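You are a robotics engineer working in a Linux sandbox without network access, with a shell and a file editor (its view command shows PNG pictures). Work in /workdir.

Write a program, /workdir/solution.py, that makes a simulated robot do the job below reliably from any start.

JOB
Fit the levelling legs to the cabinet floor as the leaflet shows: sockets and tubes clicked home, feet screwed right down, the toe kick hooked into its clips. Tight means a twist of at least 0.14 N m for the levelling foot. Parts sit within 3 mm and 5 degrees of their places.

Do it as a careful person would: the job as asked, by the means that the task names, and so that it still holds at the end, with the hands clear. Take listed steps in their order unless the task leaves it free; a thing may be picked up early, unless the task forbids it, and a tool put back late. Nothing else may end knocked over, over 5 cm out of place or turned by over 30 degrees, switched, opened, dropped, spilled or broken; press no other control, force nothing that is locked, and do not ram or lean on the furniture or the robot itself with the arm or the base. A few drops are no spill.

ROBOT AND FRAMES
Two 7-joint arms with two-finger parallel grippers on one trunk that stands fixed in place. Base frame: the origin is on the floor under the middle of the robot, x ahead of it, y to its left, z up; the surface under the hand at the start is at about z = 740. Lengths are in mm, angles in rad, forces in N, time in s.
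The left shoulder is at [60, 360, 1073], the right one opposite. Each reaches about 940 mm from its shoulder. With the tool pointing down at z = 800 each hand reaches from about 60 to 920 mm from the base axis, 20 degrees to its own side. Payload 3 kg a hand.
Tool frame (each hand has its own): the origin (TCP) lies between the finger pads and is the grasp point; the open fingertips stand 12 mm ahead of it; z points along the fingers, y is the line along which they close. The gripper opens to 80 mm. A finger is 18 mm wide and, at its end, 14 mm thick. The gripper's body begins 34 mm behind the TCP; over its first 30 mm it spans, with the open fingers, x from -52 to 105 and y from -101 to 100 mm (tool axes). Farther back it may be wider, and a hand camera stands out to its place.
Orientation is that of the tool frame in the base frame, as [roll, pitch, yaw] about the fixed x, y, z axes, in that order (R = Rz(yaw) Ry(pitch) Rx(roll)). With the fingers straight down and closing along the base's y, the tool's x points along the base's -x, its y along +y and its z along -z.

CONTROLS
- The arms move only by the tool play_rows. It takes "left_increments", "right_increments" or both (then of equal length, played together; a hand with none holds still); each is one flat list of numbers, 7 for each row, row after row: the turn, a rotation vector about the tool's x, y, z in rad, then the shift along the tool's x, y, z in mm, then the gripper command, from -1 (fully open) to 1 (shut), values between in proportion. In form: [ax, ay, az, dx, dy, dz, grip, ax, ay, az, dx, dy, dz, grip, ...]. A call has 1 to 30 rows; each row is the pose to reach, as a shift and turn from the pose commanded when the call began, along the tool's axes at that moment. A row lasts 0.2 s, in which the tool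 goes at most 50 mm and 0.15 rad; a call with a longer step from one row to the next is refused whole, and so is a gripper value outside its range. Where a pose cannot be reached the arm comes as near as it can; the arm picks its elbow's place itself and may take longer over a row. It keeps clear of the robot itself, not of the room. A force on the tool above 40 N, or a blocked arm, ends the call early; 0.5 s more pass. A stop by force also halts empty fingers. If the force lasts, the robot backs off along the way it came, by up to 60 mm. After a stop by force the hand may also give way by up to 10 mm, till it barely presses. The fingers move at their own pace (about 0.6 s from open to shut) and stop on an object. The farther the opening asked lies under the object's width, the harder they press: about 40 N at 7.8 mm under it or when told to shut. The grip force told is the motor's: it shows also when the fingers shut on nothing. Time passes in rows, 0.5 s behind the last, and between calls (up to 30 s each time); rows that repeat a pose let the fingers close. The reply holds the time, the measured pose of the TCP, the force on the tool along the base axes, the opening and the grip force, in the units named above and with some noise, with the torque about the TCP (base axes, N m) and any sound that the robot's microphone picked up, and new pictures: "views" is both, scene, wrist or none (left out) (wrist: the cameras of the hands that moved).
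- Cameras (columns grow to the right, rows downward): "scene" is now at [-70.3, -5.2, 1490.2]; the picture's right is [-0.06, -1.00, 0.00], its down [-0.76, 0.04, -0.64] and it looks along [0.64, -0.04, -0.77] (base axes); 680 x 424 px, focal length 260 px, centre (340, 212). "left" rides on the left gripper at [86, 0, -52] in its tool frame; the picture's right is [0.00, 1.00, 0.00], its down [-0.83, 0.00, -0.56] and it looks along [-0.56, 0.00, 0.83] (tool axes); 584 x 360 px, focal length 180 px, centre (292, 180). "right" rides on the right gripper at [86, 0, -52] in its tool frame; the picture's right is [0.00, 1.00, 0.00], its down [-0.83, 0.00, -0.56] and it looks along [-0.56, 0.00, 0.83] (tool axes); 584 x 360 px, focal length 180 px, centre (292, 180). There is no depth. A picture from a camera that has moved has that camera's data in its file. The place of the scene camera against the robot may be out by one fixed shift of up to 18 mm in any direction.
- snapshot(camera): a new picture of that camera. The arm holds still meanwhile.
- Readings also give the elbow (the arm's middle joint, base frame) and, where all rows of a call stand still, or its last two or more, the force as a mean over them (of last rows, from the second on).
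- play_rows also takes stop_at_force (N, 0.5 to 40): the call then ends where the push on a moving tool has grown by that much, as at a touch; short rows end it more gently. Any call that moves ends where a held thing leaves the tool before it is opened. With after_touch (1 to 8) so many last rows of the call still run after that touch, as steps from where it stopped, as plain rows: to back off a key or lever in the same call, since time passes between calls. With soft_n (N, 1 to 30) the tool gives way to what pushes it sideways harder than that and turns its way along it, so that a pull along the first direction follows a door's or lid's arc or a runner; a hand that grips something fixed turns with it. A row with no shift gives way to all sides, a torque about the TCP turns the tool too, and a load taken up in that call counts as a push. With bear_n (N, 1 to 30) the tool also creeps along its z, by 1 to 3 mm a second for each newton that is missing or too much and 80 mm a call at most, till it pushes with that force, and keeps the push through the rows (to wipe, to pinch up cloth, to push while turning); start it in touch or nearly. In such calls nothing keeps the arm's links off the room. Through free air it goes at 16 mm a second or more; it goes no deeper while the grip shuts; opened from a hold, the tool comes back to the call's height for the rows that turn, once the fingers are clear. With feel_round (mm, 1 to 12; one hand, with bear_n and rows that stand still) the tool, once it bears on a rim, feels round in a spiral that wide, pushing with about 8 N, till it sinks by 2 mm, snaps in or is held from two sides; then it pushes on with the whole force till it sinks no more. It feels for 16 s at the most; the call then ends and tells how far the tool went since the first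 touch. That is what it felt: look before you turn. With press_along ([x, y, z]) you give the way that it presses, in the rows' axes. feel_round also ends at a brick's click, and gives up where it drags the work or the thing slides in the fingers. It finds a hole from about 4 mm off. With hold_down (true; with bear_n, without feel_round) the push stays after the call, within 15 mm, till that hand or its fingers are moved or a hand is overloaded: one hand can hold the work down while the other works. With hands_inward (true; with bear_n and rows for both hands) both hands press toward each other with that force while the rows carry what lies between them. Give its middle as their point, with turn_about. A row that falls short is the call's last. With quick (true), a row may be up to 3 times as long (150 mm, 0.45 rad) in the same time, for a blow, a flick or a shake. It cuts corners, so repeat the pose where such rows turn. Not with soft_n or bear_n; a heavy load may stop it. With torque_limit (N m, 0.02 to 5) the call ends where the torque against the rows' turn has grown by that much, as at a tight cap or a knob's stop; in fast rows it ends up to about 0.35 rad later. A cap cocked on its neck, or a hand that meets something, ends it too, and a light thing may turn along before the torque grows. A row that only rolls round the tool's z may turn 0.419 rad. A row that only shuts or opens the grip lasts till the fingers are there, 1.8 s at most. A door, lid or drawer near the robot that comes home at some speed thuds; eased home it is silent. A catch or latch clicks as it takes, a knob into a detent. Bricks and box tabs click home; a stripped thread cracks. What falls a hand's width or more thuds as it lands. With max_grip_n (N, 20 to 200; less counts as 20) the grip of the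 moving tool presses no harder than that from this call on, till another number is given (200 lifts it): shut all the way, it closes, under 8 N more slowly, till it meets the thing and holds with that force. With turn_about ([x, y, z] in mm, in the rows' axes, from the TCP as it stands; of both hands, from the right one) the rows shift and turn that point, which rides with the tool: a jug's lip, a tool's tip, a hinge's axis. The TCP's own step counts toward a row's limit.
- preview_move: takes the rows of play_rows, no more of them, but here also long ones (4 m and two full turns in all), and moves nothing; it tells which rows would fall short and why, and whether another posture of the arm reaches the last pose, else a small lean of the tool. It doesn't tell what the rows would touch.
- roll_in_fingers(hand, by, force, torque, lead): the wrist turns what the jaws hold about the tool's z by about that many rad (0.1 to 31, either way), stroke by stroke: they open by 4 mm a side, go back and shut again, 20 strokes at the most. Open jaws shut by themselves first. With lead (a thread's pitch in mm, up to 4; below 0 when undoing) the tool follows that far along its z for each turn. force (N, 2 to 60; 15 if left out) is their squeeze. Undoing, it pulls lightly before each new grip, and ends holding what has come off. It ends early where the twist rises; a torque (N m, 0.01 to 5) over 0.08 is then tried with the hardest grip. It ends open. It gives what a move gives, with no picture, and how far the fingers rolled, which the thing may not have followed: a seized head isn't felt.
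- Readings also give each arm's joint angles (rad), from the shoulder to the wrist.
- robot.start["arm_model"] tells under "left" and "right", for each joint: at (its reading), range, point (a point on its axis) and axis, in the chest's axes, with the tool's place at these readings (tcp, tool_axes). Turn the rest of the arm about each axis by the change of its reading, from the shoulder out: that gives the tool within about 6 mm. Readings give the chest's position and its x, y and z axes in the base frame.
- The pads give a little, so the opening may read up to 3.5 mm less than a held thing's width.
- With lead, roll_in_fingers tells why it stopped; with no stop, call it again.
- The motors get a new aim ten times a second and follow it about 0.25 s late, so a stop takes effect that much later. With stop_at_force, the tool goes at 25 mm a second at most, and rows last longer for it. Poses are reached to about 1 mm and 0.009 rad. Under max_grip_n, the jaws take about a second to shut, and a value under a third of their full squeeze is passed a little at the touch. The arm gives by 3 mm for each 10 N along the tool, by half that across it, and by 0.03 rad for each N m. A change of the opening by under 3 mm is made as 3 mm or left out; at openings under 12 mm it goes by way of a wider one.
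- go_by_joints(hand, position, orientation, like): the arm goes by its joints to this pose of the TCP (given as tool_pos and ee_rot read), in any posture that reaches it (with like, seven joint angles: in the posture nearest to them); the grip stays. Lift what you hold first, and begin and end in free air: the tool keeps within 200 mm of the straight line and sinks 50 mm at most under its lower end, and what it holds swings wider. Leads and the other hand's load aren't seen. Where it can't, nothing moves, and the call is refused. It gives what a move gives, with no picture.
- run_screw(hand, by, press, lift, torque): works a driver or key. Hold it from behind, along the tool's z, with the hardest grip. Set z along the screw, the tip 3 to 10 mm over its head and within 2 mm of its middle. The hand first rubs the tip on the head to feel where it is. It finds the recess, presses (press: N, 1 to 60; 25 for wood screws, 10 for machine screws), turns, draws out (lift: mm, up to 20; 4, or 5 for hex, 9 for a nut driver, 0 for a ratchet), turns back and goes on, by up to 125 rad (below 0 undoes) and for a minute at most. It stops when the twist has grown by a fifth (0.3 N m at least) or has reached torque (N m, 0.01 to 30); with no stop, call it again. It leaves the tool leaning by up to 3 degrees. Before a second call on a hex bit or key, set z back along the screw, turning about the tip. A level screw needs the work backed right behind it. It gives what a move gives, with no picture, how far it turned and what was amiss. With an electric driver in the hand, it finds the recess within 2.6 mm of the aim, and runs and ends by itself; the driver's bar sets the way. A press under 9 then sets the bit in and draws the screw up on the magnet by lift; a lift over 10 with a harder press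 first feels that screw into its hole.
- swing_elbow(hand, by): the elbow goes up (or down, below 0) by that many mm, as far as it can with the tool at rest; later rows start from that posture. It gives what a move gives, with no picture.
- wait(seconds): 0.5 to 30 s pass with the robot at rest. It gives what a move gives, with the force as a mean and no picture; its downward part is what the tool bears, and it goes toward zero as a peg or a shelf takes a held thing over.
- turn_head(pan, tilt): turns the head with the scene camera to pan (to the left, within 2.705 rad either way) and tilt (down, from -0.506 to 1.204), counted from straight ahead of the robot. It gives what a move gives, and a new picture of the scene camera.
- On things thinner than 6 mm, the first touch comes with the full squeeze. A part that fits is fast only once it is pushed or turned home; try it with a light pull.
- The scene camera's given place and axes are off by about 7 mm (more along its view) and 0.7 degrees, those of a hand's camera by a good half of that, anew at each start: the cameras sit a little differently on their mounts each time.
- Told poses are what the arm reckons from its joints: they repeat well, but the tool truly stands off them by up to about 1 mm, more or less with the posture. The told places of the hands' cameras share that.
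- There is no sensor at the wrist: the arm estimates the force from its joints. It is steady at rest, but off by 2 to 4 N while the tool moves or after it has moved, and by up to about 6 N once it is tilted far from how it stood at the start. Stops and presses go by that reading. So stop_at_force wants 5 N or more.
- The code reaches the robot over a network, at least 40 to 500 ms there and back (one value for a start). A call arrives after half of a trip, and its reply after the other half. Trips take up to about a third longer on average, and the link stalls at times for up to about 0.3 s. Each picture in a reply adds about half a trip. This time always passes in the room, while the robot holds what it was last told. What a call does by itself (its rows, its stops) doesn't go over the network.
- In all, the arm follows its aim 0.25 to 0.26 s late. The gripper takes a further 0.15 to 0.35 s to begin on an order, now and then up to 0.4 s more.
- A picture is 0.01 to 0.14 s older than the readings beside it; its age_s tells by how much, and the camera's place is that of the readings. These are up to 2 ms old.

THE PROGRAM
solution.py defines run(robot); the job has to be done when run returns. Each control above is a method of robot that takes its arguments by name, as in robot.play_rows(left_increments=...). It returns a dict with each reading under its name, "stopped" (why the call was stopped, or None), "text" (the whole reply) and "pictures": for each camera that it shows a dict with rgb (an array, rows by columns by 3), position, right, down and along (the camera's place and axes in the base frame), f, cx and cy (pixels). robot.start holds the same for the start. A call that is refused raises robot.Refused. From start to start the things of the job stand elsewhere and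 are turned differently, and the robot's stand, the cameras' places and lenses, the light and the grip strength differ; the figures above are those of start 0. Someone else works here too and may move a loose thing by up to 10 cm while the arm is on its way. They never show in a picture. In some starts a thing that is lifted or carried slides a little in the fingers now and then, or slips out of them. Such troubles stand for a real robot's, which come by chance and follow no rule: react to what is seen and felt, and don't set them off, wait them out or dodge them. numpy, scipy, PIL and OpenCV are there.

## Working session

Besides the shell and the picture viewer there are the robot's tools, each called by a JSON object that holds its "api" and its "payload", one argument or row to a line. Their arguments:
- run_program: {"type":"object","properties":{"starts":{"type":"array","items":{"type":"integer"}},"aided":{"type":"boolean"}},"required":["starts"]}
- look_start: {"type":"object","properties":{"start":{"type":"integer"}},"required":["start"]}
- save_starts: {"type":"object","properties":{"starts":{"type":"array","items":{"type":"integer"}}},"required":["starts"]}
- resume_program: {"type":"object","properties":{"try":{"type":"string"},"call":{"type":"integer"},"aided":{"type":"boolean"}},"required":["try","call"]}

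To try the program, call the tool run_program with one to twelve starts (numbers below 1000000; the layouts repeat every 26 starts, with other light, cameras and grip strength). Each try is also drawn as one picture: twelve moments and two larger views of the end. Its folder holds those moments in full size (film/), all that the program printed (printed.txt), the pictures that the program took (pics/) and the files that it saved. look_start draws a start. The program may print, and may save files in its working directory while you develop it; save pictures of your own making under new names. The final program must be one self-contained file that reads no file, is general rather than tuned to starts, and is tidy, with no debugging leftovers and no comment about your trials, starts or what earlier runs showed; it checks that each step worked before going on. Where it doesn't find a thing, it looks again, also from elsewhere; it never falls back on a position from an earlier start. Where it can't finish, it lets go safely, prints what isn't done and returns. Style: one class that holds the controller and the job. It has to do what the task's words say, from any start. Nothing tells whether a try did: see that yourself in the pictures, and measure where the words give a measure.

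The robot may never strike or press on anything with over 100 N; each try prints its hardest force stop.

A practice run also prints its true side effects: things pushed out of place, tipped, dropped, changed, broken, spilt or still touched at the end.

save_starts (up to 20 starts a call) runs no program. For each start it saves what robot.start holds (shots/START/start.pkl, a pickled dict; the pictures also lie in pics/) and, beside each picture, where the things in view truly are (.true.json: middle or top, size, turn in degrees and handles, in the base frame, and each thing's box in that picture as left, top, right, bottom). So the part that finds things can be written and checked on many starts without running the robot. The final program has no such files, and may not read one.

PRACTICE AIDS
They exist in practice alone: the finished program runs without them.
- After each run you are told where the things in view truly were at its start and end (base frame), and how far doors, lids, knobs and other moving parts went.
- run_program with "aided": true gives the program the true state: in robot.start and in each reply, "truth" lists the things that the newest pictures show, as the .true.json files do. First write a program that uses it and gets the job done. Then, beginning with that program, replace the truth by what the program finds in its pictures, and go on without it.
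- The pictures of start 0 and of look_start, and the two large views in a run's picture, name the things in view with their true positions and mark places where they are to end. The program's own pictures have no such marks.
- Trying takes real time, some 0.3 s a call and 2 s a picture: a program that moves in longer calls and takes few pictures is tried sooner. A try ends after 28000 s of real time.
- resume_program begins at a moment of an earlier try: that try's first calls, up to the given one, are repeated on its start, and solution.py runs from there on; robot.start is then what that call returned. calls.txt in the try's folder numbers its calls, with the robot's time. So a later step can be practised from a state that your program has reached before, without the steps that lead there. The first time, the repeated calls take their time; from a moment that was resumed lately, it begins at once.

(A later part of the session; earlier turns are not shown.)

View /workdir/tmp/o.png

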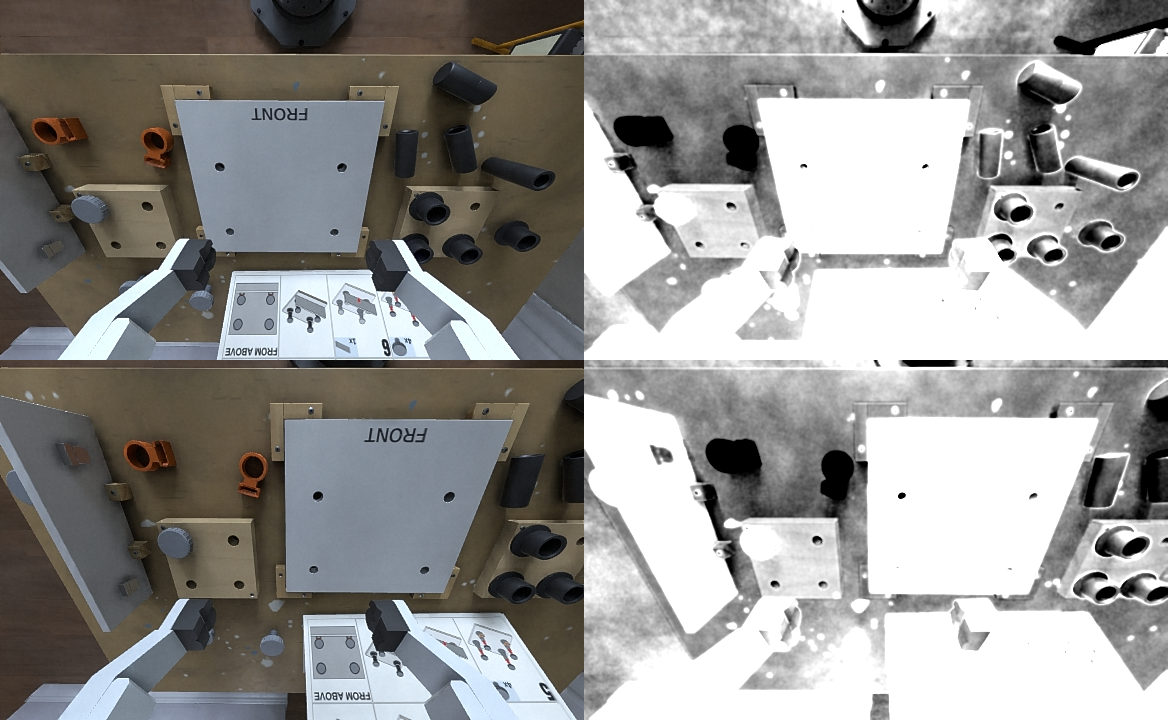

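```bash
cd /workdir && cat build.sh && wc -l src/* && cat src/a_head* src/b_vision*
```

```text
#!/bin/bash
# build.sh [final | dev [state.pkl]]
cd /workdir
cat src/a_head.py src/b_vision.py src/c_motion.py src/d_see.py src/e_job.py > solution.py
if [ "$1" = dev ]; then
  cat hook.py >> solution.py
  if [ -n "$2" ]; then python3 -c "
import sys,base64,zlib,re
p=sys.argv[1]; print('RESUME = (%d, %r)'%(int(re.search(r'state_(\d+)',p).group(1)),base64.b64encode(zlib.compress(open(p,'rb').read())).decode()))" $2 >> solution.py; fi
fi
python3 -m py_compile solution.py && wc -l solution.py
  344 src/a_head.py
  298 src/b_vision.py
  232 src/c_motion.py
  268 src/d_see.py
  551 src/e_job.py
 1693 total
"""Fit the levelling legs and the toe kick to a cabinet floor, in the order of the leaflet.

The hand cameras are calibrated on the floor panel, the parts are found by fitting their
outlines, and every grasp is planned against a model of the bench. Lengths are in mm.
"""
from contextlib import suppress
from functools import cache
from itertools import product
from types import SimpleNamespace as Record

import cv2
import numpy as np
from scipy.optimize import least_squares
from scipy.spatial.transform import Rotation

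HANDS = ('left', 'right')
SIDE = {'left': 1, 'right': -1}
OTHER = {'left': 'right', 'right': 'left'}
UP = np.array([0.0, 0.0, 1.0])
FINGERS_DOWN = np.diag([-1.0, 1.0, -1.0])
CAMERA_AT = np.array([86.0, 0.0, -52.0])
CAMERA_LOOKS = np.array([-0.563, 0.0, 0.826])

BENCH_Z = 740.0
PANEL_HALF = np.array([140.0, 150.0])
PANEL_THICKNESS = 18.0
CLEAR_Z = 880.0
BACK_OFF = 45.0
LOOK_RISE = 60.0
PICK_COST = 20.0
TIGHT = 0.42
THREAD_PITCH = 2.5
THREAD_ANGLE = 6 * np.pi
HOOK_PLAY = 2.0
MOST_SURVEYS = 24
HOLES = np.array([[90.0, -100, 0], [90, 100, 0], [-40, -100, 0], [-40, 100, 0]])
HOLE_RADIUS = 7.2
KICK_SEAT = np.array([-87.5, 0.0, 0.0])
POCKET = np.array([33.0, 0.0, 3.0])
NEEDED = {'socket': 4, 'tube': 4, 'clip': 2, 'foot': 4}


class Lost(Exception):
    """A part is not where it was thought to be; the arguments are views of the place."""


class Unfinished(Exception):
    """The job cannot be carried on."""


def thing_at(kind, placed, leg=None, views=(), score=0.0):
    """A thing on the bench as some views show it; its vote tells how sure it is which end of a tube is open."""
    return Record(kind=kind, pose=placed, leg=leg, views=list(views), score=score, vote=0.0, seen_from=[], tries=0)


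def rod(radius, low, high, x=0.0):
    """An upright cylinder as a solid: middle, half sizes and radius."""
    return [x, 0, (low + high) / 2, 0, 0, (high - low) / 2, radius]


def slab(xs, ys, zs):
    """A box as a solid: middle, half sizes and radius."""
    spans = np.array([xs, ys, zs], float)
    return [*spans.mean(1), *np.ptp(spans, axis=1) / 2, 0]


# A part's z points up once it is fitted, and a clip's x points to its pocket. Rests are the tilts
# in degrees at which a part lies still, each with the number of picks it then takes to fit it.
# Holds are rods that the fingers may close on, at certain heights and turns, and slant is how far
# the hand may lean while it fits the part. Entry, rest and home are heights of the part over the
# panel: as it meets its seat, slid in lightly, and finished.
SHAPES = {
    'socket': Record(tone='black', solids=[rod(7, -20.5, -7.5), rod(29, -7.5, -4.5), rod(21.25, -4.5, 20.5)],
                     rests={0: 1, 30: 2, 107: 3, 180: 4},
                     holds=[(rod(21.25, -1.5, 20.5), (11, 14, 17), [0]), (rod(7, -20.5, -7.5), (-22,), [0])],
                     slant=0, entry=20.5, rest=9.0, home=7.5),
    'tube': Record(tone='black', solids=[rod(15, -36, 36)],
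                   rests={0: 1, 90: 2, 180: 3},
                   holds=[(rod(15, -36, 36), (24, 12, 0, -12, -24), [0])],
                   slant=60, entry=64.0, rest=44.0, home=42.0),
    'clip': Record(tone='orange', solids=[rod(19.7, -9, 9), slab((15, 26), (-9.5, 9.5), (-9, 9)),
                                          slab((25.5, 40.3), (-16, 16), (-9, 9))],
                   rests={0: 1},
                   holds=[(rod(30, -9, 9, 10.3), (6, 10), [90, 270]),
                          (rod(19.7, -9, 9), (6, 10), [0, 15, 30, 150, 165, 180, 195, 210, 330, 345])],
                   slant=0, entry=87.0, rest=37.0, home=37.0),
    'foot': Record(tone='grey', solids=[rod(8, -20, 2), rod(13, 2, 7), rod(24.25, 7, 20)],
                   rests={0: 1, 59: 2, 90: 3, 180: 4},
                   holds=[(rod(24.25, 7, 20), (10, 14, 18), [0]), (rod(8, -20, 2), (-13,), [0])],
                   slant=0, entry=98.0, rest=84.0, home=76.0),
    'kick': Record(tone='plain', solids=[slab((-150, 150), (-6, 6), (-46, 46)),
                                         *[slab((x - 12, x + 12), (6, 16), (1, 9)) for x in (-100, 100)],
                                         *[slab((x - 10, x + 10), (13, 16), (-16, 1)) for x in (-100, 100)]],
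                   rests={0: 1}, entry=62.0, rest=46.0, home=46.0),
    'panel': Record(tone='plain', solids=[slab((-140, 140), (-150, 150), (-18, 0))]),
    'rack': Record(tone='wood', solids=[slab((-75, 75), (-75, 75), (-1, 0))],
                   bulk=[slab((-75, 75), (-75, 75), (-30, 0))]),
    'leaflet': Record(tone='white', solids=[slab((0, 320), (-211, 211), (-1, 0))],
                      bulk=[slab((-4, 330), (-215, 215), (-160, 3))]),
    'jig': Record(solids=[slab(sorted((80 * x, 157 * x)), sorted((90 * y, 167 * y)), (-18, -3))
                          for x in (-1, 1) for y in (-1, 1)]),
    'holder': Record(solids=[slab((x - 11, x + 11), (-26, 26), (-52, -28)) for x in (-50, 50)]),
}


# ---------------------------------------------------------------------------- geometry

def unit(v):
    v = np.asarray(v, float)
    return v / (np.linalg.norm(v, axis=-1, keepdims=True) + 1e-12)


def turn(axis, angle):
    return Rotation.from_rotvec(np.asarray(axis, float) * angle).as_matrix()


def rotvec(matrix):
    return Rotation.from_matrix(matrix).as_rotvec()


def squared(axes):
    """The rotation matrix nearest to three given axes."""
    return Rotation.from_matrix(np.transpose(axes)).as_matrix()


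def pose(place=(0, 0, 0), axes=np.eye(3)):
    """A rigid transform as a 4 x 4 matrix."""
    matrix = np.eye(4)
    matrix[:3, :3], matrix[:3, 3] = axes, place
    return matrix


OVER = pose(axes=turn([0, 1, 0], np.pi))
SPINS = np.array([pose(axes=turn(UP, spin)) for spin in np.arange(24) * np.pi / 12])


def apply(matrix, points):
    return np.asarray(points, float) @ matrix[:3, :3].T + matrix[:3, 3]


def carried(matrices, points):
    """The same points under each of several transforms."""
    matrices = matrices.astype(np.float32)
    return np.swapaxes(matrices[:, :3, :3] @ points.T.astype(np.float32) + matrices[:, :3, 3:], 1, 2)


def shifted(matrix, by):
    moved = matrix.copy()
    moved[..., :3, 3] += by
    return moved


def apart(first, second):
    """The distance between two poses, and the angle between their z axes in degrees."""
    return np.linalg.norm(first[:3, 3] - second[:3, 3]), tilt(np.linalg.inv(first) @ second)


def heading(vector):
    return np.arctan2(vector[1], vector[0])


def tilt(matrix):
    """The angle of the z axis from upright, in degrees."""
    return np.degrees(np.arccos(np.clip(matrix[..., 2, 2], -1, 1)))


def tool_axes(yaw, pitch=0.0):
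    """Fingers down with the camera looking toward yaw; pitch swings the fingers that way."""
    return turn(UP, yaw) @ turn([0, 1, 0], -pitch) @ FINGERS_DOWN


KICK_HOLDS = np.array([pose([-30, 0, 34], tool_axes(0)), pose([30, 0, 34], tool_axes(np.pi))])


def looking_at(target, distance, yaw=0.0, pitch=0.0):
    """The tool pose that puts a target in the middle of the hand's picture."""
    axes = tool_axes(yaw, pitch)
    return pose(target - axes @ (CAMERA_AT + distance * CAMERA_LOOKS), axes)


def circle(radius, z, count=40):
    angle = np.arange(count) * 2 * np.pi / count
    return np.column_stack([radius * np.cos(angle), radius * np.sin(angle), np.full(count, z)])


def grid(*spans):
    return np.stack(np.meshgrid(*spans, indexing='ij'), -1).reshape(-1, len(spans)).astype(float)


def corners(solid):
    """Points whose convex hull is the solid."""
    if solid[6]:
        return np.vstack([circle(solid[6], -solid[5]), circle(solid[6], solid[5])]) + solid[:3]
    return grid([-1, 1], [-1, 1], [-1, 1]) * solid[3:6] + solid[:3]


@cache
def pieces(kind):
    return [corners(solid) for solid in SHAPES[kind].solids]


@cache
def bulk(kind):
    """The solids that a hand must keep out of."""
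    return np.array(getattr(SHAPES[kind], 'bulk', SHAPES[kind].solids))


@cache
def bulk_corners(kind):
    return np.vstack([corners(solid) for solid in bulk(kind)])


def distance(solids, points):
    """The signed distance of points from the nearest of some solids."""
    gaps = np.full(points.shape[:-1], np.inf)
    for solid in solids:
        x, y, z = np.moveaxis(abs(points - solid[:3]) - solid[3:6], -1, 0)
        flat = np.hypot(np.maximum(x, 0), np.maximum(y, 0)) + np.minimum(np.maximum(x, y), 0) - solid[6]
        gaps = np.minimum(gaps, np.hypot(np.maximum(flat, 0), np.maximum(z, 0)) + np.minimum(np.maximum(flat, z), 0))
    return gaps


def levelled(placed):
    """The same pose of a round part, turned about its axis till its y is level."""
    axis = placed[:3, 2]
    across = unit(np.cross(UP, axis)) if abs(axis[2]) < 0.9999 else unit(np.cross(axis, [1, 0, 0]))
    return pose(placed[:3, 3], np.column_stack([np.cross(across, axis), across, axis]))


def spun(placed):
    """The poses that a round part may as well be said to have."""
    return levelled(placed) @ SPINS


def mouths(tube):
    """The poses of a tube's open end and of its closed one, with z pointing outward."""
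    return tube @ pose(36 * UP), tube @ OVER @ pose(36 * UP)


def resting(kind, degrees, yaw, place):
    """The pose of a part that lies on a place with its top tilted toward yaw."""
    axes = turn(UP, yaw) @ turn([0, 1, 0], np.radians(degrees))
    return pose(place - UP * (np.vstack(pieces(kind)) @ axes[2]).min(), axes)


def taper(low, high):
    """The corners of a tapering block between two rectangles (z, x span, y span)."""
    return np.vstack([grid(xs, ys, [z]) for z, xs, ys in (low, high)])


def finger_blocks(opening):
    """The fingers as convex blocks in the tool's frame."""
    face = opening / 2
    tip = taper((12, (-9, 9), (face, face + 14)), (-8, (-9, 9), (face, face + 15)))
    shank = taper((-8, (-9, 9), (face + 2, face + 15)), (-34, (-12, 12), (face + 6, face + 31)))
    return [block * [1, side, 1] for block in (tip, shank) for side in (1, -1)]


BODY_BLOCKS = [
    taper((-34, (-21, 21), (-100, 100)), (-100, (-32, 32), (-102, 102))),
    taper((-42, (-53, -30), (-17, 17)), (-85, (-53, -30), (-17, 17))),
    taper((-44, (88, 99), (-22, 22)), (-86, (72, 116), (-22, 22))),
    taper((-64, (26, 76), (-15, 15)), (-100, (30, 90), (-15, 15))),
    taper((-100, (-44, 44), (-44, 44)), (-200, (-46, 46), (-46, 46))),
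]


def skin(block, spacing):
    """Points over the surface of a block of eight corners."""
    cube = block.reshape(2, 2, 2, 3)
    lengths = [np.linalg.norm(np.diff(cube, axis=k), axis=-1).max() for k in range(3)]
    shares = grid(*[np.linspace(0, 1, int(np.ceil(length / spacing)) + 1) for length in lengths])
    shares = shares[((shares == 0) | (shares == 1)).any(1)]
    return np.einsum('ni,nj,nk,ijkl->nl', *[np.column_stack([1 - s, s]) for s in shares.T], cube)


@cache
def skin_of(kind):
    """Points over a thing in its own frame."""
    return np.vstack([piece if len(piece) > 8 else skin(piece, 15) for piece in pieces(kind)])


@cache
def hand_points(opening):
    """Points over the hand in the tool's frame."""
    spacings = [7] * 4 + [15, 17, 15, 17, 30]
    return np.vstack([skin(block, step) for block, step in zip(finger_blocks(opening) + BODY_BLOCKS, spacings)])


def pinched(kind, within, width):
    """Whether both pads reach a part that sits so in the tool's frame."""
    pads = grid(range(-6, 7, 3), [-width / 2, width / 2], range(-6, 11, 4))
    gaps = distance(bulk(kind), apply(np.linalg.inv(within), pads))
    return max(gaps[pads[:, 1] < 0].min(), gaps[pads[:, 1] > 0].min()) < 1.5


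def rests_for(kind, tool, width):
    """The ways to leave a part that is held so, the best first."""
    points, found = apply(tool, hand_points(width + 6)), []
    for (rest, picks), side in product(SHAPES[kind].rests.items(), (1, -1)):
        lying = resting(kind, side * rest, 0, np.zeros(3))
        lean = 180 - tilt(lying @ tool)
        if lean < 66 and apply(lying, points)[:, 2].min() > 4 and (side > 0 or rest % 180):
            found.append(Record(pose=lying, picks=picks, cost=PICK_COST * picks + (lean / 40) ** 2))
    return sorted(found, key=lambda rest: rest.cost)


@cache
def grips(kind):
    """The ways to hold a part: the tool in its frame, the rests it can be left in, and the picks still to come."""
    found = []
    holds = [(np.array(solid), *way) for solid, heights, spins in SHAPES[kind].holds for way in product(heights, spins)]
    for (solid, height, spin), slant, back in product(holds, range(-170, 181, 10), (0, 4, 7)):
        axes = tool_axes(np.radians(spin), np.radians(slant))
        tool, width = pose([solid[0], 0, height] - back * axes[:, 2], axes), 2 * solid[6]
        line = apply(np.linalg.inv(tool), solid[:3] + np.outer(np.arange(0.5 - solid[5], solid[5]), UP))
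        contact = ((abs(line[:, 0]) < 8) & (abs(line[:, 2] - 2) < 9)).sum()
        rubs = distance(bulk(kind), apply(tool, hand_points(width + 6))).min() < 1.2
        rests = [] if contact < 9 or rubs or (back and slant % 180 == 0) else rests_for(kind, tool, width)
        if rests:
            cost = max(0, 16 - contact) / 4 + 100 / width + max(0, abs(height - solid[2]) - 12) / 8
            fits = height >= 10 and abs(slant) <= SHAPES[kind].slant
            found.append(Record(tool=tool, width=width, rests=rests, cost=cost, rough=False,
                                picks=0 if fits else rests[0].picks))
    return found


def rough_grips(kind, placed):
    """Pinches of any sort on a part as it lies, for one that is too hemmed in for a proper grip."""
    inside = grid(*[np.arange(-42, 43, 2)] * 3)
    inside, found = inside[distance(bulk(kind), inside) < 0], []
    yaws = heading(placed[:3, 0 if kind == 'clip' else 2]) + np.arange(24) * np.pi / 12
    for yaw, pitch in product(yaws, np.radians(range(-40, 41, 10))):
        middle = np.linalg.inv(placed) @ pose(apply(placed, inside.mean(0)), tool_axes(yaw, pitch))
        points = apply(np.linalg.inv(middle), inside)
        for ahead, higher in product((-12, -6, 0, 6, 12), (4, 7, 10, 13)):
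            shift = tool_axes(yaw, pitch).T @ (ahead * turn(UP, yaw)[:, 0] + higher * UP)
            x, y, z = (points - shift).T
            swept, padded = y[(abs(x) < 11) & (z < 14)], y[(abs(x) < 7) & (abs(z - 1) < 8)]
            if len(padded) > 300 and np.ptp(swept) - np.ptp(padded) < 4 and np.ptp(swept) < 69:
                tool = middle @ pose(shift + [0, (swept.min() + swept.max()) / 2, 0])
< truncated lines 360-385 >
....clip((values - zero) / (one - zero), 0, 1)


def cover(view, blocks, grow=0):
    """The pixels that convex blocks cover, as a mask of bytes."""
    mask = np.zeros(view.raw.shape[:2], np.uint8)
    for block in blocks:
        hull = cv2.convexHull(np.round(project(view, block) * 8).astype(np.int32))
        cv2.fillConvexPoly(mask, hull, 255, shift=3)
    return cv2.dilate(mask, np.ones((2 * grow + 1,) * 2))


def placed_pieces(kind, placed):
    return [apply(placed, piece) for piece in pieces(kind)]


def screened(view, things):
    """The view with whatever some things cover taken as unseen."""
    covered = cover(view, [piece for thing in things for piece in placed_pieces(thing.kind, thing.pose)], 3)
    return Record(**{**vars(view), 'visible': view.visible & ~covered})


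def tones_of(rgb, neutral):
    """How much each pixel looks like each material; neutral marks the grey panel, whose colour counts as 1."""
    red, green, blue = cv2.GaussianBlur(rgb, (0, 0), 0.9).transpose(2, 0, 1)
    light, warmth = (red + green + blue) / 3, (red - blue) / (red + blue + 0.2)
    plain = ramp(warmth, 0.22, 0.10)
    bluish, shaded = ramp(cv2.GaussianBlur(warmth, (0, 0), 1.0), -0.003, -0.022), plain * ramp(light, 0.58, 0.46)
    tones = {'plain': plain * ramp(light, 0.15, 0.35),
             'black': plain * np.where(neutral, ramp(light, 0.7, 0.25), ramp(light, 0.85, 0.42)),
             'grey': np.where(neutral, np.maximum(bluish, shaded), ramp(warmth, 0.13, 0.02)) * ramp(light, 0.25, 0.45),
             'orange': ramp((red - green) / (red + green + 0.1), 0.17, 0.29),
             'wood': (1 - plain) * ramp(blue, 0.3, 0.7),
             'white': plain * ramp(light, 0.9, 1.4),
             'blue': blue / 1.3}
    return {name: as_bytes(tone) for name, tone in tones.items()}


def outline(view, kind, placed, spacing=2.0):
    """Points on the outline of a thing as the view sees it, and their outward normals in the picture."""
    hulls = []
    for points in placed_pieces(kind, placed):
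        pixels = project(view, points)
        order = cv2.convexHull(pixels.astype(np.float32), returnPoints=False)[:, 0]
        sides = np.roll(pixels[order], -1, 0) - pixels[order]
        hulls.append((points[order], pixels[order], sides, unit(sides[:, ::-1] * [1, -1])))
    found = []
    for hull in hulls:
        points, _, sides, normals = hull
        lengths = np.linalg.norm(sides, axis=1) + 1e-9
        ends = np.cumsum(lengths)
        along = np.arange(0, ends[-1], max(spacing, ends[-1] / 400))
        k = np.searchsorted(ends, along)
        spots = points[k] + (np.roll(points, -1, 0) - points)[k] * (1 - (ends[k] - along) / lengths[k])[:, None]
        free = (spots - view.place) @ view.axes[:, 2] > 20
        for other in hulls:
            if other is not hull:
                free &= (project(view, spots) @ other[3].T - (other[1] * other[3]).sum(1)).max(1) > 0
        found.append(np.hstack([spots, normals[k]])[free])
    found = np.vstack(found)
    return found[:, :3], found[:, 3:]


def edges(view, tone, pixels, normals, reach):
    """How far out along each normal the best edge lies, and where that is a clear, visible one.

    An edge counts for the fall in a material's tone across it, and for any contrast that runs its way.
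    """
    offsets = np.arange(-reach - 2, reach + 2.1, 0.25)
    line, at = pixels[:, None] + normals[:, None] * offsets[:, None], offsets[2:-2]
    profile, colours = sample(tone, line), sample(view.rgb, line)
    along = normals[:, None, ::-1] * [1, -1]
    change = np.linalg.norm(colours[:, :-4] - colours[:, 4:], axis=2)
    drift = np.linalg.norm(sample(view.rgb, line[:, 2:-2] + along) - sample(view.rgb, line[:, 2:-2] - along), axis=2)
    contrast = np.clip((change - 0.75 * drift) / (colours[:, 2:-2].mean(2) + 0.1), 0, 0.5)
    strength = profile[:, :-4] - profile[:, 4:] + 0.6 * contrast
    peak = (strength * (1 - 0.4 * (at / reach) ** 2))[:, 6:-6].argmax(1) + 6
    near = abs(at - at[peak][:, None]) < 1.6
    weight = np.clip(change * near - 0.6 * (change * near).max(1, keepdims=True), 0, None) + 1e-9 * near
    hidden = ((sample(view.visible, line)[:, 2:-2] < 0.99) & near).any(1)
    return (weight * at).sum(1) / weight.sum(1), (strength[np.arange(len(peak)), peak] > 0.12) & ~hidden


def fit_outline(views, kind, placed, slack, reaches, expected=None, frame=None):
    """The pose whose outline lies on the edges in the views, and the share of the outline that does.

    Slack is how far it may be from the expected pose, along and about the axes of a frame.
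    Both are the first guess unless given.
    """
    expected = placed if expected is None else expected
    frame = expected if frame is None else frame
    into, stiffness, share = np.linalg.inv(frame), np.diag(1 / np.asarray(slack, float) ** 2), 0.0
    for reach in reaches:
        rows, misses, seen = [np.zeros((0, 6))], [np.zeros(0)], 0
        for view in views:
            points, normals = outline(view, kind, placed)
            pixels = project(view, points)
            shown = sample(view.visible, pixels) > 0.99
            if shown.sum() < 8:
                continue
            points, normals, pixels = points[shown], normals[shown], pixels[shown]
            depth = (points - view.place) @ view.axes[:, 2:]
            zoom = np.clip(200 / np.median(depth), 1, 2.2)
            offset, clear = edges(view, view.tones[SHAPES[kind].tone], pixels, normals, reach * zoom)
            pull = np.column_stack([normals * view.f, -((pixels - view.centre) * normals).sum(1)]) / depth / zoom
            pull = pull @ view.axes.T @ frame[:3, :3]
            rows.append(np.hstack([pull, np.cross(apply(into, points), pull)])[clear])
            misses.append(offset[clear] / zoom)
            seen += len(points)
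        rows, misses = np.vstack(rows), np.concatenate(misses)
        moved = into @ placed @ np.linalg.inv(expected) @ frame
        moved, step = np.concatenate([moved[:3, 3], rotvec(moved[:3, :3])]), np.zeros(6)
        for scale in (reach, 0.4 * reach, 0.25 * reach):
            weight = 1 / (1 + ((misses - rows @ step) / scale) ** 2) ** 2
            step = np.linalg.solve(rows.T * weight @ rows + stiffness, rows.T @ (weight * misses) - stiffness @ moved)
        placed = frame @ pose(step[:3], turn(step[3:], 1)) @ into @ placed
        share = (abs(misses - rows @ step) < 0.9).sum() / max(seen, 20)
    return placed, share


def fit_lying(views, kind, placed, play, reaches):
    """Like fit_outline for a loose part with some play along x, y and z; it lies in a rest if the views allow."""
    lean = 0.02 * play[0]
    placed, share = fit_outline(views, kind, placed, [*play, lean, lean, lean], reaches, frame=pose(placed[:3, 3]))
    odd = min((rest - tilt(placed) for rest in SHAPES[kind].rests), key=abs)
    if abs(odd) < 12:
        even = pose(placed[:3, 3], turn(levelled(placed)[:3, 1], np.radians(odd)) @ placed[:3, :3])
        even, most = fit_outline(views, kind, even, [*play, 1e-4, 1e-4, lean], (2, 2), frame=pose(even[:3, 3]))
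        if most > share - 0.05:
            return even, most
    return placed, share


def fit_held(view, kind, expected):
    """Like fit_outline for a part in the fingers, which may have shifted or pivoted a little between the pads."""
    slack, fits = [0.6, 0.1, 0.6, 0.003, 0.03, 0.05 if kind == 'clip' else 0.003], []
    for x, z, lean in sorted(grid([-6, 0, 6], [-6, 0, 6], [-0.3, 0, 0.3]), key=lambda slip: abs(slip) @ [1, 1, 25]):
        placed = view.tool @ pose([x, 0, z], turn([0, 1, 0], lean)) @ np.linalg.inv(view.tool) @ expected
        placed = fit_outline([view], kind, placed, slack, (7, 5, 3), frame=view.tool)[0]
        placed, share = fit_outline([view], kind, placed, slack, (2, 2), expected, view.tool)
        fits.append((placed, share - np.dot(apart(placed, expected), [0.015, 0.004])))
        if fits[-1][1] > 0.65:
            break
    return max(fits, key=lambda fit: fit[1])


def best_shift(views, kind, placed, shifts, width):
    """The shifted pose with the most contrast across its outline, and that contrast."""
    total, count = np.zeros(len(shifts)), 0
    for view in views:
        points, normals = outline(view, kind, placed, 4.0)
        pixels = project(view, points + shifts[:, None])
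        across = normals * width * view.f / np.linalg.norm(points - view.place, axis=1, keepdims=True)
        inner, outer = (sample(view.tones[SHAPES[kind].tone], pixels + side * across) for side in (-1, 1))
        shown = sample(view.visible, pixels - across) * sample(view.visible, pixels + across)
        total += ((inner - outer) * shown).sum(1)
        count += shown.sum(1)
    contrast = total / (count + 0.2 * np.max(count) + 10)
    return shifted(placed, shifts[contrast.argmax()]), contrast.max()


def aim_view(view, mount):
    """Set the view's true place and axes from the told ones and the error of the camera's mount."""
    view.place = view.told[:3, 3] + view.told[:3, :3] @ mount[:3]
    view.axes = view.told[:3, :3] @ turn(mount[3:], 1)


def panel_marks(panel):
    """Points on the rims of the holes and the panel's edges, and neighbours along and outward."""
    rim, run = circle(1, 0, 20), np.linspace(-0.95, 0.95, 25)[:, None]
    points, outward = [hole + HOLE_RADIUS * rim for hole in HOLES], [-rim] * 4
    for side in circle(1, 0, 4):
        points.append((side + run * np.cross(UP, side)) * [*PANEL_HALF, 0])
        outward.append(np.tile(side, (len(run), 1)))
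    points, outward = np.vstack(points), np.vstack(outward)
    return [apply(panel, points + 0.1 * step) for step in (0, np.cross(UP, outward), outward)]


def fit_panel(views, panel, mount, mount_slack, reaches):
    """The panel's pose and the camera's mount that agree best with the views, and the share of edges that fit."""
    def level(values):
        return pose(values[:3], turn(UP, values[3]))

    def misses(values, found):
        points = panel_marks(level(values))[0]
        parts = [(values - start) / slack]
        for view, (pixels, normals, clear) in zip(views, found):
            aim_view(view, values[4:])
            parts.append(((project(view, points[clear]) - pixels[clear]) * normals[clear]).sum(1))
        return np.concatenate(parts)

    start = np.concatenate([panel[:3, 3], [heading(panel[:3, 0])], mount])
    slack = np.concatenate([[30, 30, 3 if mount_slack > 0.5 else 0.02, 0.3], mount_slack * np.repeat([8, 0.01], 3)])
    values = start
    for reach in reaches:
        found = []
        for view in views:
            aim_view(view, values[4:])
            pixels, along, outward = (project(view, points) for points in panel_marks(level(values)))
            normals = unit((along - pixels)[:, ::-1] * [1, -1])
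            normals *= np.sign(((outward - pixels) * normals).sum(1, keepdims=True))
            offset, clear = edges(view, view.tones['blue'], pixels, normals, reach)
            found.append((pixels + normals * offset[:, None], normals, clear))
        result = least_squares(misses, values, args=(found,), loss='cauchy', f_scale=0.15 * reach, x_scale=slack)
        values = result.x
    return level(values), values[4:], np.mean(abs(misses(values, found)) < 0.7)


def best_views(views, place, count):
    """The views that show the most of the space round a place, from nearest and most nearly above."""
    def worth(view):
        shown = sample(view.visible, project(view, place + np.vstack([circle(30, 0, 12), circle(12, 0, 6)]))).mean()
        ray = view.place - place
        return (shown - 0.4) * unit(ray)[2] / max(np.linalg.norm(ray), 200)

    return [view for view in sorted(views, key=worth, reverse=True)[:count] if worth(view) > 0]


def blobs(views, tone, low, high):
    """Places between two corners of the bench where all views agree that there is a material."""
    xs, ys = np.arange(low[0], high[0], 4.0), np.arange(low[1], high[1], 4.0)
    evidence = np.zeros((len(xs), len(ys)), np.float32)
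    for level in (BENCH_Z + 15, BENCH_Z + 33, BENCH_Z + 50):
        marks = sum(sample(np.dstack([view.tones[tone] & view.visible, view.visible]),
                           project(view, grid(xs, ys, [level]))) for view in views)
        share = (marks[:, 0] / (marks[:, 1] + 0.2)).reshape(evidence.shape)
        evidence = np.maximum(evidence, cv2.GaussianBlur(share, (0, 0), 1.6))
    found = []
    while evidence.max() > 0.5 and len(found) < 24:
        i, k = np.unravel_index(evidence.argmax(), evidence.shape)
        found.append(np.array([xs[i], ys[k], BENCH_Z]))
        cv2.circle(evidence, (int(k), int(i)), 9, 0, -1)
    return found


def filled(views, kind, placed, taken=()):
    """How much of a part's picture has its material and is not explained by the parts taken."""
    good = area = 0
    for view in views:
        mask = cover(view, placed_pieces(kind, placed)) & view.visible
        others = cover(view, [piece for part in taken for piece in placed_pieces(part.kind, part.pose)])
        good += (mask & ~others & view.tones[SHAPES[kind].tone]).sum()
        area += mask.sum()
    return good / (area + 255)


def alike(kind, parts):
    """Those of some parts that have the same colour as a kind."""
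    return [part for part in parts if SHAPES[part.kind].tone == SHAPES[kind].tone]


def guesses_at(views, kind, place):
    """The best fits of a kind of part, lying in any way near a place, on the bench or on a board."""
    shifts, fits = grid(np.arange(-20, 21, 4), np.arange(-20, 21, 4), [0, 18]), []
    for rest in SHAPES[kind].rests:
        if kind == 'tube' and rest == 180:
            continue
        span = np.pi if kind == 'tube' else 2 * np.pi
        yaws = [0] if rest % 180 == 0 and kind != 'clip' else np.arange(12) * span / 12
        rough = [best_shift(views[:3], kind, resting(kind, rest, yaw, place), shifts, 3) for yaw in yaws]
        for placed, contrast in sorted(rough, key=lambda entry: -entry[1])[:2]:
            if contrast > 0.2:
                placed = fit_lying(views, kind, placed, [20, 20, 0.1], (6, 5, 4))[0]
                fits.append(fit_lying(views, kind, placed, [20, 20, 20], (4, 3, 2, 2)))
    return [thing_at(kind, placed, None, views, share * filled(views, kind, placed)) for placed, share in fits]


def bore_shows(view, mouth):
    """Above zero where the view shows a dark bore in a tube's end, below where it shows the end closed."""
    rim = project(view, apply(mouth, circle(12, 0, 24)))
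    if unit(view.place - mouth[:3, 3]) @ mouth[:3, 2] < 0.25 or sample(view.visible, rim).min() < 0.99:
        return 0.0
    core = project(view, apply(mouth, np.vstack([circle(radius, 0, 12) for radius in (2, 4, 6)])))
    depth = (np.median(sample(view.rgb, rim)) + 0.005) / (np.percentile(sample(view.rgb, core), 30) + 0.005)
    size = min(cv2.minAreaRect(rim.astype(np.float32))[1])
    return (ramp(size, 7, 12) + ramp(size, 16, 24)) * np.clip(2 * np.log(depth / 2.6), -1, 1.5)
```

```bash
cd /workdir && cat src/d_see.py; cat tmp/a.py; cat rv.py
```

```text
    # ------------------------------------------------------------------------ looking

    def look(self, hand):
        """A view from the hand's camera, once the arm has settled."""
        self.state = self.robot.wait(seconds=0.5)
        return self.view_of(hand, self.robot.snapshot(camera=hand)['pictures'][hand])

    def view_of(self, hand, picture):
        axes = squared([picture[key] for key in ('right', 'down', 'along')])
        view = Record(hand=hand, told=pose(picture['position'] + self.offset[hand], axes),
                      f=picture['f'], centre=np.array([picture['cx'], picture['cy']]) - 0.5,
                      tool=self.measured(hand), width=self.state[hand + '_width'], raw=picture['rgb'])
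        return self.develop(view)

    def develop(self, view):
        """Give a view the camera's true geometry, the panel as its middle grey, and a mask of the hand."""
        aim_view(view, self.mount[view.hand])
        balanced = (view.raw / self.white[view.hand]).astype(np.float32)
        view.rgb = as_bytes(cv2.GaussianBlur(balanced / 2, (0, 0), 0.6))
        blocks = finger_blocks(view.width) + BODY_BLOCKS[:1]
        view.visible = ~cover(view, [apply(view.tool, block) for block in blocks], 3)
        view.tones = tones_of(balanced, cover(view, placed_pieces('panel', self.panel.pose) if self.panel else [], 2))
        return view

    def unhidden(self, view, *sought):
        """The view without what the tall boards and the fitted parts hide."""
        boards = [thing for thing in self.things(*sought) if thing.kind in ('kick', 'leaflet')]
        return screened(view, boards + [part for part in self.fitted if all(part is not thing for thing in sought)])

    def look_from(self, hand, tools, costs=0.0):
        """A view from the easiest of some tool poses that is high, clear and in reach, or none."""
        points = self.load_points(hand)
        tools = self.raised(np.array(tools), points)
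        angles, strain = self.inverse(hand, tools)
        strain = strain + costs + np.where(self.clearance(carried(tools, points), self.things()) < 24, np.inf, 0)
        for k in np.argsort(strain)[:3]:
            if np.isfinite(strain[k]) and self.travel(hand, angles[k]):
                return self.look(hand)
        return None

    def look_over(self, hand, target, yaw=0.0, pitch=-0.3, away=255):
        """A view of a target, from as nearly the given side as the arm allows."""
        changes = grid([0, -0.4, 0.4], [0, 0.2, 0.4, 0.6])
        tools = [looking_at(target, away, yaw + change[0], pitch + change[1]) for change in changes]
        return self.look_from(hand, tools, 10 * abs(changes).sum(1))

    def find_panel(self, hand):
        """Where the panel roughly lies, looking from several places if need be."""
        for x, y in ((600, 40), (650, 200), (560, -120), (720, 0)):
            view = self.look_over(hand, np.array([x, y * SIDE[hand], BENCH_Z]), pitch=-0.2, away=330)
            if view:
                middle = np.array([635, 0, BENCH_Z + PANEL_THICKNESS])
                shifts = grid(range(-200, 201, 8), range(-360, 361, 8), [0])
                placed, contrast = max((best_shift([view], 'panel', pose(middle, turn(UP, yaw)), shifts, 6)
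                                        for yaw in (-0.1, 0, 0.1)), key=lambda entry: entry[1])
                if contrast > 0.25:
                    yield placed, view

    def calibrate(self, hand):
        """Learn the hand's camera and the arm's offset from the panel; gives the views taken."""
        side = SIDE[hand]
        for placed, first in self.find_panel(hand):
            target = apply(placed, [0, 25 * side, 0])
            views = [self.look_over(hand, target, yaw * side, pitch, away) for yaw, pitch, away
                     in ((0, -0.1, 250), (-1.4, -0.35, 225), (-1.4, 0.05, 250), (1.1, -0.35, 215), (1.1, 0, 250))]
            views = [first] + [view for view in views if view]
            inner = apply(placed, grid(range(-80, 81, 20), range(-70, 71, 20), [0]))
            self.white[hand] = 255 * np.median(np.vstack([sample(view.raw, project(view, inner)) for view in views]), 0)
            views = [self.develop(view) for view in views]
            placed, mount, share = fit_panel(views[1:], placed, np.zeros(6), 1, (10, 6, 3, 2))
            if share < 0.6 or len(views) < 4:
                continue
            self.mount[hand] = mount
            if self.panel is None:
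                self.panel = thing_at('panel', placed)
                self.fixtures += [self.panel, thing_at('jig', placed)]
            views += self.sweep(hand)
            placed, self.mount[hand], _ = fit_panel(views, placed, mount, 1, (2, 2))
            self.offset[hand] = self.panel.pose[:3, 3] - placed[:3, 3]
            self.panel.pose = shifted(placed, self.offset[hand])
            for view in views:
                view.told, view.tool = shifted(view.told, self.offset[hand]), shifted(view.tool, self.offset[hand])
            return views
        raise Unfinished('the floor panel was not found')

    def sweep(self, hand):
        """Views over the hand's side of the bench, from other places each time."""
        side, angle = SIDE[hand], 2.4 * self.surveys
        change = 35 * min(self.surveys, 1) * np.array([np.cos(angle), np.sin(angle), 0])
        columns = [0] * min(self.surveys, 1) + ([200, 450] if hand == 'left' else [190, 370, 540])
        views = []
        for k, y in enumerate(columns):
            for x, pitch in ((-80, -0.35), (170, -0.1))[::(-1) ** k]:
                views.append(self.look_over(hand, apply(self.panel.pose, change + [x, y * side, -8]), 0, pitch, 260))
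        return [view for view in views if view]

    def fit_fixture(self, views, kind, guesses, spread, slack):
        """A fixture looked for round some guesses in the panel's frame; none if it does not show."""
        step = max(spread) / 20
        shifts = grid(*[np.arange(-size, size + 1, step) for size in spread], [0])
        views = best_views(views, apply(self.panel.pose, guesses[0][:3, 3]), 8)
        placed, _ = max((best_shift(views, kind, self.panel.pose @ guess, shifts, step) for guess in guesses),
                        key=lambda entry: entry[1])
        placed, share = fit_outline(views, kind, placed, slack, (max(step, 5), max(step / 2, 4), 4, 3, 2))
        return thing_at(kind, placed) if share > 0.3 else None

    def find_fixtures(self, views):
        """Add the racks and the leaflet to the model of the bench."""
        for place in ([75, 300, 1], [75, -280, 7]):
            rack = self.fit_fixture(views, 'rack', [pose(place)], (30, 30), [5, 5, 5, 0.001, 0.001, 0.05])
            self.fixtures.append(rack or thing_at('rack', self.panel.pose @ pose(place)))
        leans = [pose([260, 0, -18], turn(UP, 0.05 * k) @ turn([0, 1, 0], -np.pi / 3)) for k in range(-4, 5)]
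        self.leaflet = self.fit_fixture(views, 'leaflet', leans, (60, 240), [10, 10, 10, 0.03, 0.01, 0.03])
        self.fixtures += [self.leaflet] if self.leaflet else []

    def find_kick(self, views):
        """Find the toe kick where it stands in its holder, which is a fixture from then on."""
        stands = [pose([0, -420, 33], turn(UP, yaw)) for yaw in (0, -0.08, 0.08)]
        self.fixtures = [thing for thing in self.fixtures if thing is not self.kick]
        self.kick = self.fit_fixture(views, 'kick', stands, (120, 120), [5, 5, 5, 0.05, 0.05, 0.05])
        if self.kick:
            self.fixtures.append(self.kick)
            if all(thing.kind != 'holder' for thing in self.fixtures):
                self.fixtures.append(thing_at('holder', self.kick.pose))

    def likelihood(self, part):
        """How well a fitted outline is borne out by the way the part would have to lie."""
        points, rests = np.vstack(placed_pieces(part.kind, part.pose)), SHAPES[part.kind].rests
        gap = self.clearance(points[None], self.fixtures + self.fitted)[0]
        rest = min(rests, key=lambda rest: abs(tilt(part.pose) - rest))
        odd = 0.25 * ramp(abs(tilt(part.pose) - rest), 5, 20) + 0.2 * (rests[rest] > 3)
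        return part.score * ramp(gap, 24, 9) * ramp(BENCH_Z - points[:, 2].min(), 9, 4) * (1 - odd)

    def guess_seated(self, views, kind, leg):
        """The best fit of a kind of part that has dropped into its seat on a leg."""
        starts = self.seat(leg, SHAPES[kind].rest) @ SPINS[:None if kind == 'clip' else 1]
        views = best_views([screened(view, alike(kind, self.fitted)) for view in views], starts[0, :3, 3], 5)
        fits = [fit_outline(views, kind, start, [0.5, 0.5, 0.5, 0.02, 0.02, 0.3], (4, 3, 2)) for start in starts]
        placed, share = max(fits, key=lambda fit: fit[1] * filled(views, kind, fit[0]))
        return thing_at(kind, placed, leg, views, share * filled(views, kind, placed))

    def find_parts(self, views):
        """Find all the loose parts that the views show; a clip that has dropped onto its tube is fitted."""
        wanted = {kind: count - len(self.legs_with(kind)) for kind, count in NEEDED.items()}
        kinds, middle, found = [kind for kind in NEEDED if wanted[kind]], self.panel.pose[:2, 3], []
        guesses = [self.guess_seated(views, kind, leg) for kind in kinds for leg in self.open_legs(kind)]
        views = [self.unhidden(view) for view in views]
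        for tone in {SHAPES[kind].tone for kind in kinds}:
            for place, kind in product(blobs(views, tone, middle - [220, 610], middle + [400, 610]), kinds):
                if SHAPES[kind].tone == tone:
                    guesses += guesses_at(best_views(views, place + 20 * UP, 4), kind, place)
        for guess in sorted(guesses, key=self.likelihood, reverse=True):
            room = all(apart(part.pose, guess.pose)[0] > 24 for part in found + self.fitted * (guess.leg is None))
            if (wanted[guess.kind] and room and self.likelihood(guess) > 0.2
                    and filled(guess.views, guess.kind, guess.pose, alike(guess.kind, found)) > 0.4):
                wanted[guess.kind] -= 1
                found.append(guess)
        self.loose = []
        for part in found:
            (self.fitted if part.kind == 'clip' and part.leg is not None else self.loose).append(part)
        for part in self.loose:
            self.judge_ends(part, views)

    def in_sight(self, mouth, camera, things):
        """Whether nothing stands between a camera and the middle of a tube's end."""
        points = apply(mouth, circle(7, 1, 6))
        rays = points + np.arange(2, 150, 4)[:, None, None] * unit(camera - points)
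        return self.clearance(rays.reshape(1, -1, 3), things)[0] > 0

    def judge_ends(self, part, views):
        """Turn a tube's pose so that its z points to the end which the views show to be open."""
        if part.kind == 'tube':
            for view, (mouth, sign) in product(views, zip(mouths(part.pose), (1, -1))):
                shown = bore_shows(view, mouth)
                part.vote += sign * shown if shown and self.in_sight(mouth, view.place, self.things(part)) else 0
            if part.vote < 0:
                part.pose = part.pose @ OVER
            part.vote = min(abs(part.vote), 1.9)

    def look_into(self, tube):
        """Look at the ends of a tube, from a new place each time, till it is sure which of them is open."""
        while tube.vote < 1 and len(tube.seen_from) < 4:
            tools, costs = [], []
            for mouth, side, pitch, lead in product(mouths(tube.pose), (0, -0.5, 0.5), (-0.1, 0.15), (0, 60)):
                yaw = heading(-mouth[:3, 2]) + side
                tool = looking_at(mouth[:3, 3] - lead * turn(UP, yaw)[:, 0], 210, yaw, pitch)
                camera = apply(self.raised(tool[None], hand_points(80.0))[0], CAMERA_AT)
                again = sum(ramp(np.linalg.norm(camera - place), 150, 0) for place in tube.seen_from)
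                hidden = not self.in_sight(mouth, camera, self.things(tube))
                tools.append(tool)
                costs.append(12 * (1 - unit(camera - mouth[:3, 3]) @ mouth[:3, 2]) + 20 * hidden + 6 * again)
            hand = 'left' if tube.pose[1, 3] > 0 else 'right'
            view = self.look_from(hand, tools, costs) or self.look_from(OTHER[hand], tools, costs)
            if view is None:
                return
            tube.seen_from.append(view.place)
            self.confirm(tube, [view])

    def confirm(self, part, views):
        """Refine the pose of a part from fresh views; false if it is not about where it was."""
        views, play = [self.unhidden(view, part) for view in views], [1, 1, 0.1]
        found = best_shift(views, part.kind, part.pose, grid(range(-30, 31, 2), range(-30, 31, 2), [0]), 2)[0]
        fits = [fit_lying(views, part.kind, start, play, (5, 4, 3, 2)) for start in (part.pose, found)]
        placed, share = max(fits, key=lambda fit: fit[1] - 0.01 * apart(fit[0], part.pose)[0])
        if share < (0.45 if filled(views, part.kind, placed) > 0.35 else 0.7):
            return False
        known = part.views if apart(placed, part.pose)[0] < 3 else []
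        part.pose = fit_lying(views + known, part.kind, placed, play, (3, 2))[0]
        part.views = (views + known)[:5]
        self.judge_ends(part, views)
        return True

    def undisturbed(self, view):
        """Whether the loose parts that a view shows well are still where they were; no place is doubted twice."""
        view = self.unhidden(view)
        for part in self.loose:
            shown = sample(view.visible, project(view, np.vstack(placed_pieces(part.kind, part.pose)))).mean()
            steep = unit(view.place - part.pose[:3, 3])[2] > 0.55
            new = all(apart(part.pose, doubted)[0] > 10 for doubted in self.doubted)
            if shown > 0.8 and steep and new and filled([view], part.kind, part.pose) < 0.3:
                self.doubted.append(part.pose)
                return False
        return True

    def missing(self):
        known = [thing.kind for thing in self.things()]
        return [kind for kind, count in {**NEEDED, 'kick': 1}.items() if known.count(kind) < count]

    def survey(self, *views):
        """Find the loose things anew, and look again from elsewhere if some do not show."""
        for _ in range(3):
            self.surveys += 1
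            for hand in sorted(HANDS, key=lambda hand: hand in self.parked):
                views = [*views, *self.sweep(hand)]
            self.find_kick(views)
            self.find_parts(views)
            if not self.missing():
                return

    def track_panel(self, view, *others):
        """Follow the panel, which has some play in its jig, and the parts fitted to it."""
        view = screened(view, self.loose + self.fitted + list(others))
        placed = fit_panel([view], self.panel.pose, self.mount[view.hand], 1e-3, (4, 3, 2))[0]
        if apart(placed, self.panel.pose)[0] < 6:
            for part in self.fitted:
                part.pose = placed @ np.linalg.inv(self.panel.pose) @ part.pose
            self.panel.pose = placed

    def look_in_hand(self, hand):
        """Measure how the part sits in the fingers; gives the view, or none if the part does not show.

        It may sit a little off, or it may have slid down, as the hand stands now or stood at the pick.
        """
        load, view = self.held[hand], self.look(hand)
        kind, expected = load.part.kind, view.tool @ load.within
        fits = [(fit_held(view, kind, expected), 0.0)]
        for down in (-view.tool[2, :3], load.down):
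            slides = [slide for slide in np.outer(np.arange(5, 21), unit(down * [1, 0, 1]))
                      if pinched(kind, shifted(load.within, slide), view.width)]
            if slides:
                slid = best_shift([view], kind, expected, slides @ view.tool[:3, :3].T, 1.5)[0]
                fits.append((fit_held(view, kind, slid), 0.15))
        (best, worth), _ = max(fits, key=lambda fit: fit[0][1] + filled([view], kind, fit[0][0]) - fit[1])
        if worth < 0.3:
            return None
        load.within, load.part.pose = np.linalg.inv(view.tool) @ best, best
        return view
from rv import *
R=Run('runs/034_start219'); S=R.state(99); ims=[]
for n in sorted(R.V):
    v=R.view(n,S); middle = np.array([635, 0, 758.]); shifts = grid(range(-200, 201, 8), range(-360, 361, 8), [0])
    placed, contrast = max((best_shift([v], 'panel', pose(middle, turn(UP, yaw)), shifts, 6) for yaw in (-0.1, 0, 0.1)), key=lambda e: e[1])
    u=project(v,apply(pose([610,-60,758]),grid(range(-80,81,20),range(-70,71,20),[0])))
    print(n,placed[:3,3],contrast,255*np.median(sample(v.raw,u),0))
    ims.append(np.hstack([v.raw,np.dstack([v.tones['plain']]*3)]))
cv2.imwrite('tmp/o.png',np.vstack(ims[:2])[:,:,::-1])
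import pickle,time,sys,glob,re,os
exec(''.join(open('src/%s.py'%n).read() for n in('a_head','b_vision','c_motion','d_see','e_job')))
from sheet2 import montage
np.set_printoptions(precision=2,suppress=True,linewidth=190)
def views_in(path):
    f=open(path+'/views.pkl','rb'); out=[]
    try:
        while True:
            e=pickle.load(f); out+=e if isinstance(e,list) else [e]
    except (EOFError,pickle.UnpicklingError): return out
class Run:
        s.path=path; s.V={v['n']:v for v in views_in(path)}
        s.ns=sorted(int(re.search(r'state_(\d+)',p).group(1)) for p in glob.glob(path+'/state_*'))
    def state(s,n):
        m=max([k for k in s.ns if k<=n] or [s.ns[0]]); S=LegFitter.__new__(LegFitter); vars(S).update(pickle.load(open(s.path+'/state_%04d.pkl'%m,'rb'))); return S
    def view(s,n,S=None):
        S=S or s.state(n); e=s.V[n]; d=S.offset[e['hand']]-e['offset']
        v=Record(hand=e['hand'],told=shifted(e['told'],d),f=e['f'],centre=e['centre'],tool=shifted(e['tool'],d),width=e['width'],raw=cv2.imdecode(e['jpg'],1),truth=e['truth'],n=n)
        return S.develop(v)
def draw(v,items,z=1,gain=150):
    im=cv2.resize(np.clip(v.rgb*(gain/127.5),0,255).astype(np.uint8),None,fx=z,fy=z,interpolation=cv2.INTER_CUBIC)
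    for i,(k,p) in enumerate(items):
        for u in project(v,outline(v,k,p,3)[0]):
            if abs(u).max()<2000: cv2.circle(im,tuple(np.round((u+.5)*z-.5).astype(int).tolist()),0,[(0,255,0),(255,0,255),(0,200,255)][i%3],-1)
    return im
def crop(v,at,items,r=60,z=3,gain=150):
    u=project(v,np.array(at,float)); M=np.array([[1,0,z*r-u[0]*z],[0,1,z*r-u[1]*z]])
    return cv2.warpAffine(draw(v,items,z,gain),M,(2*r*z,2*r*z))
```

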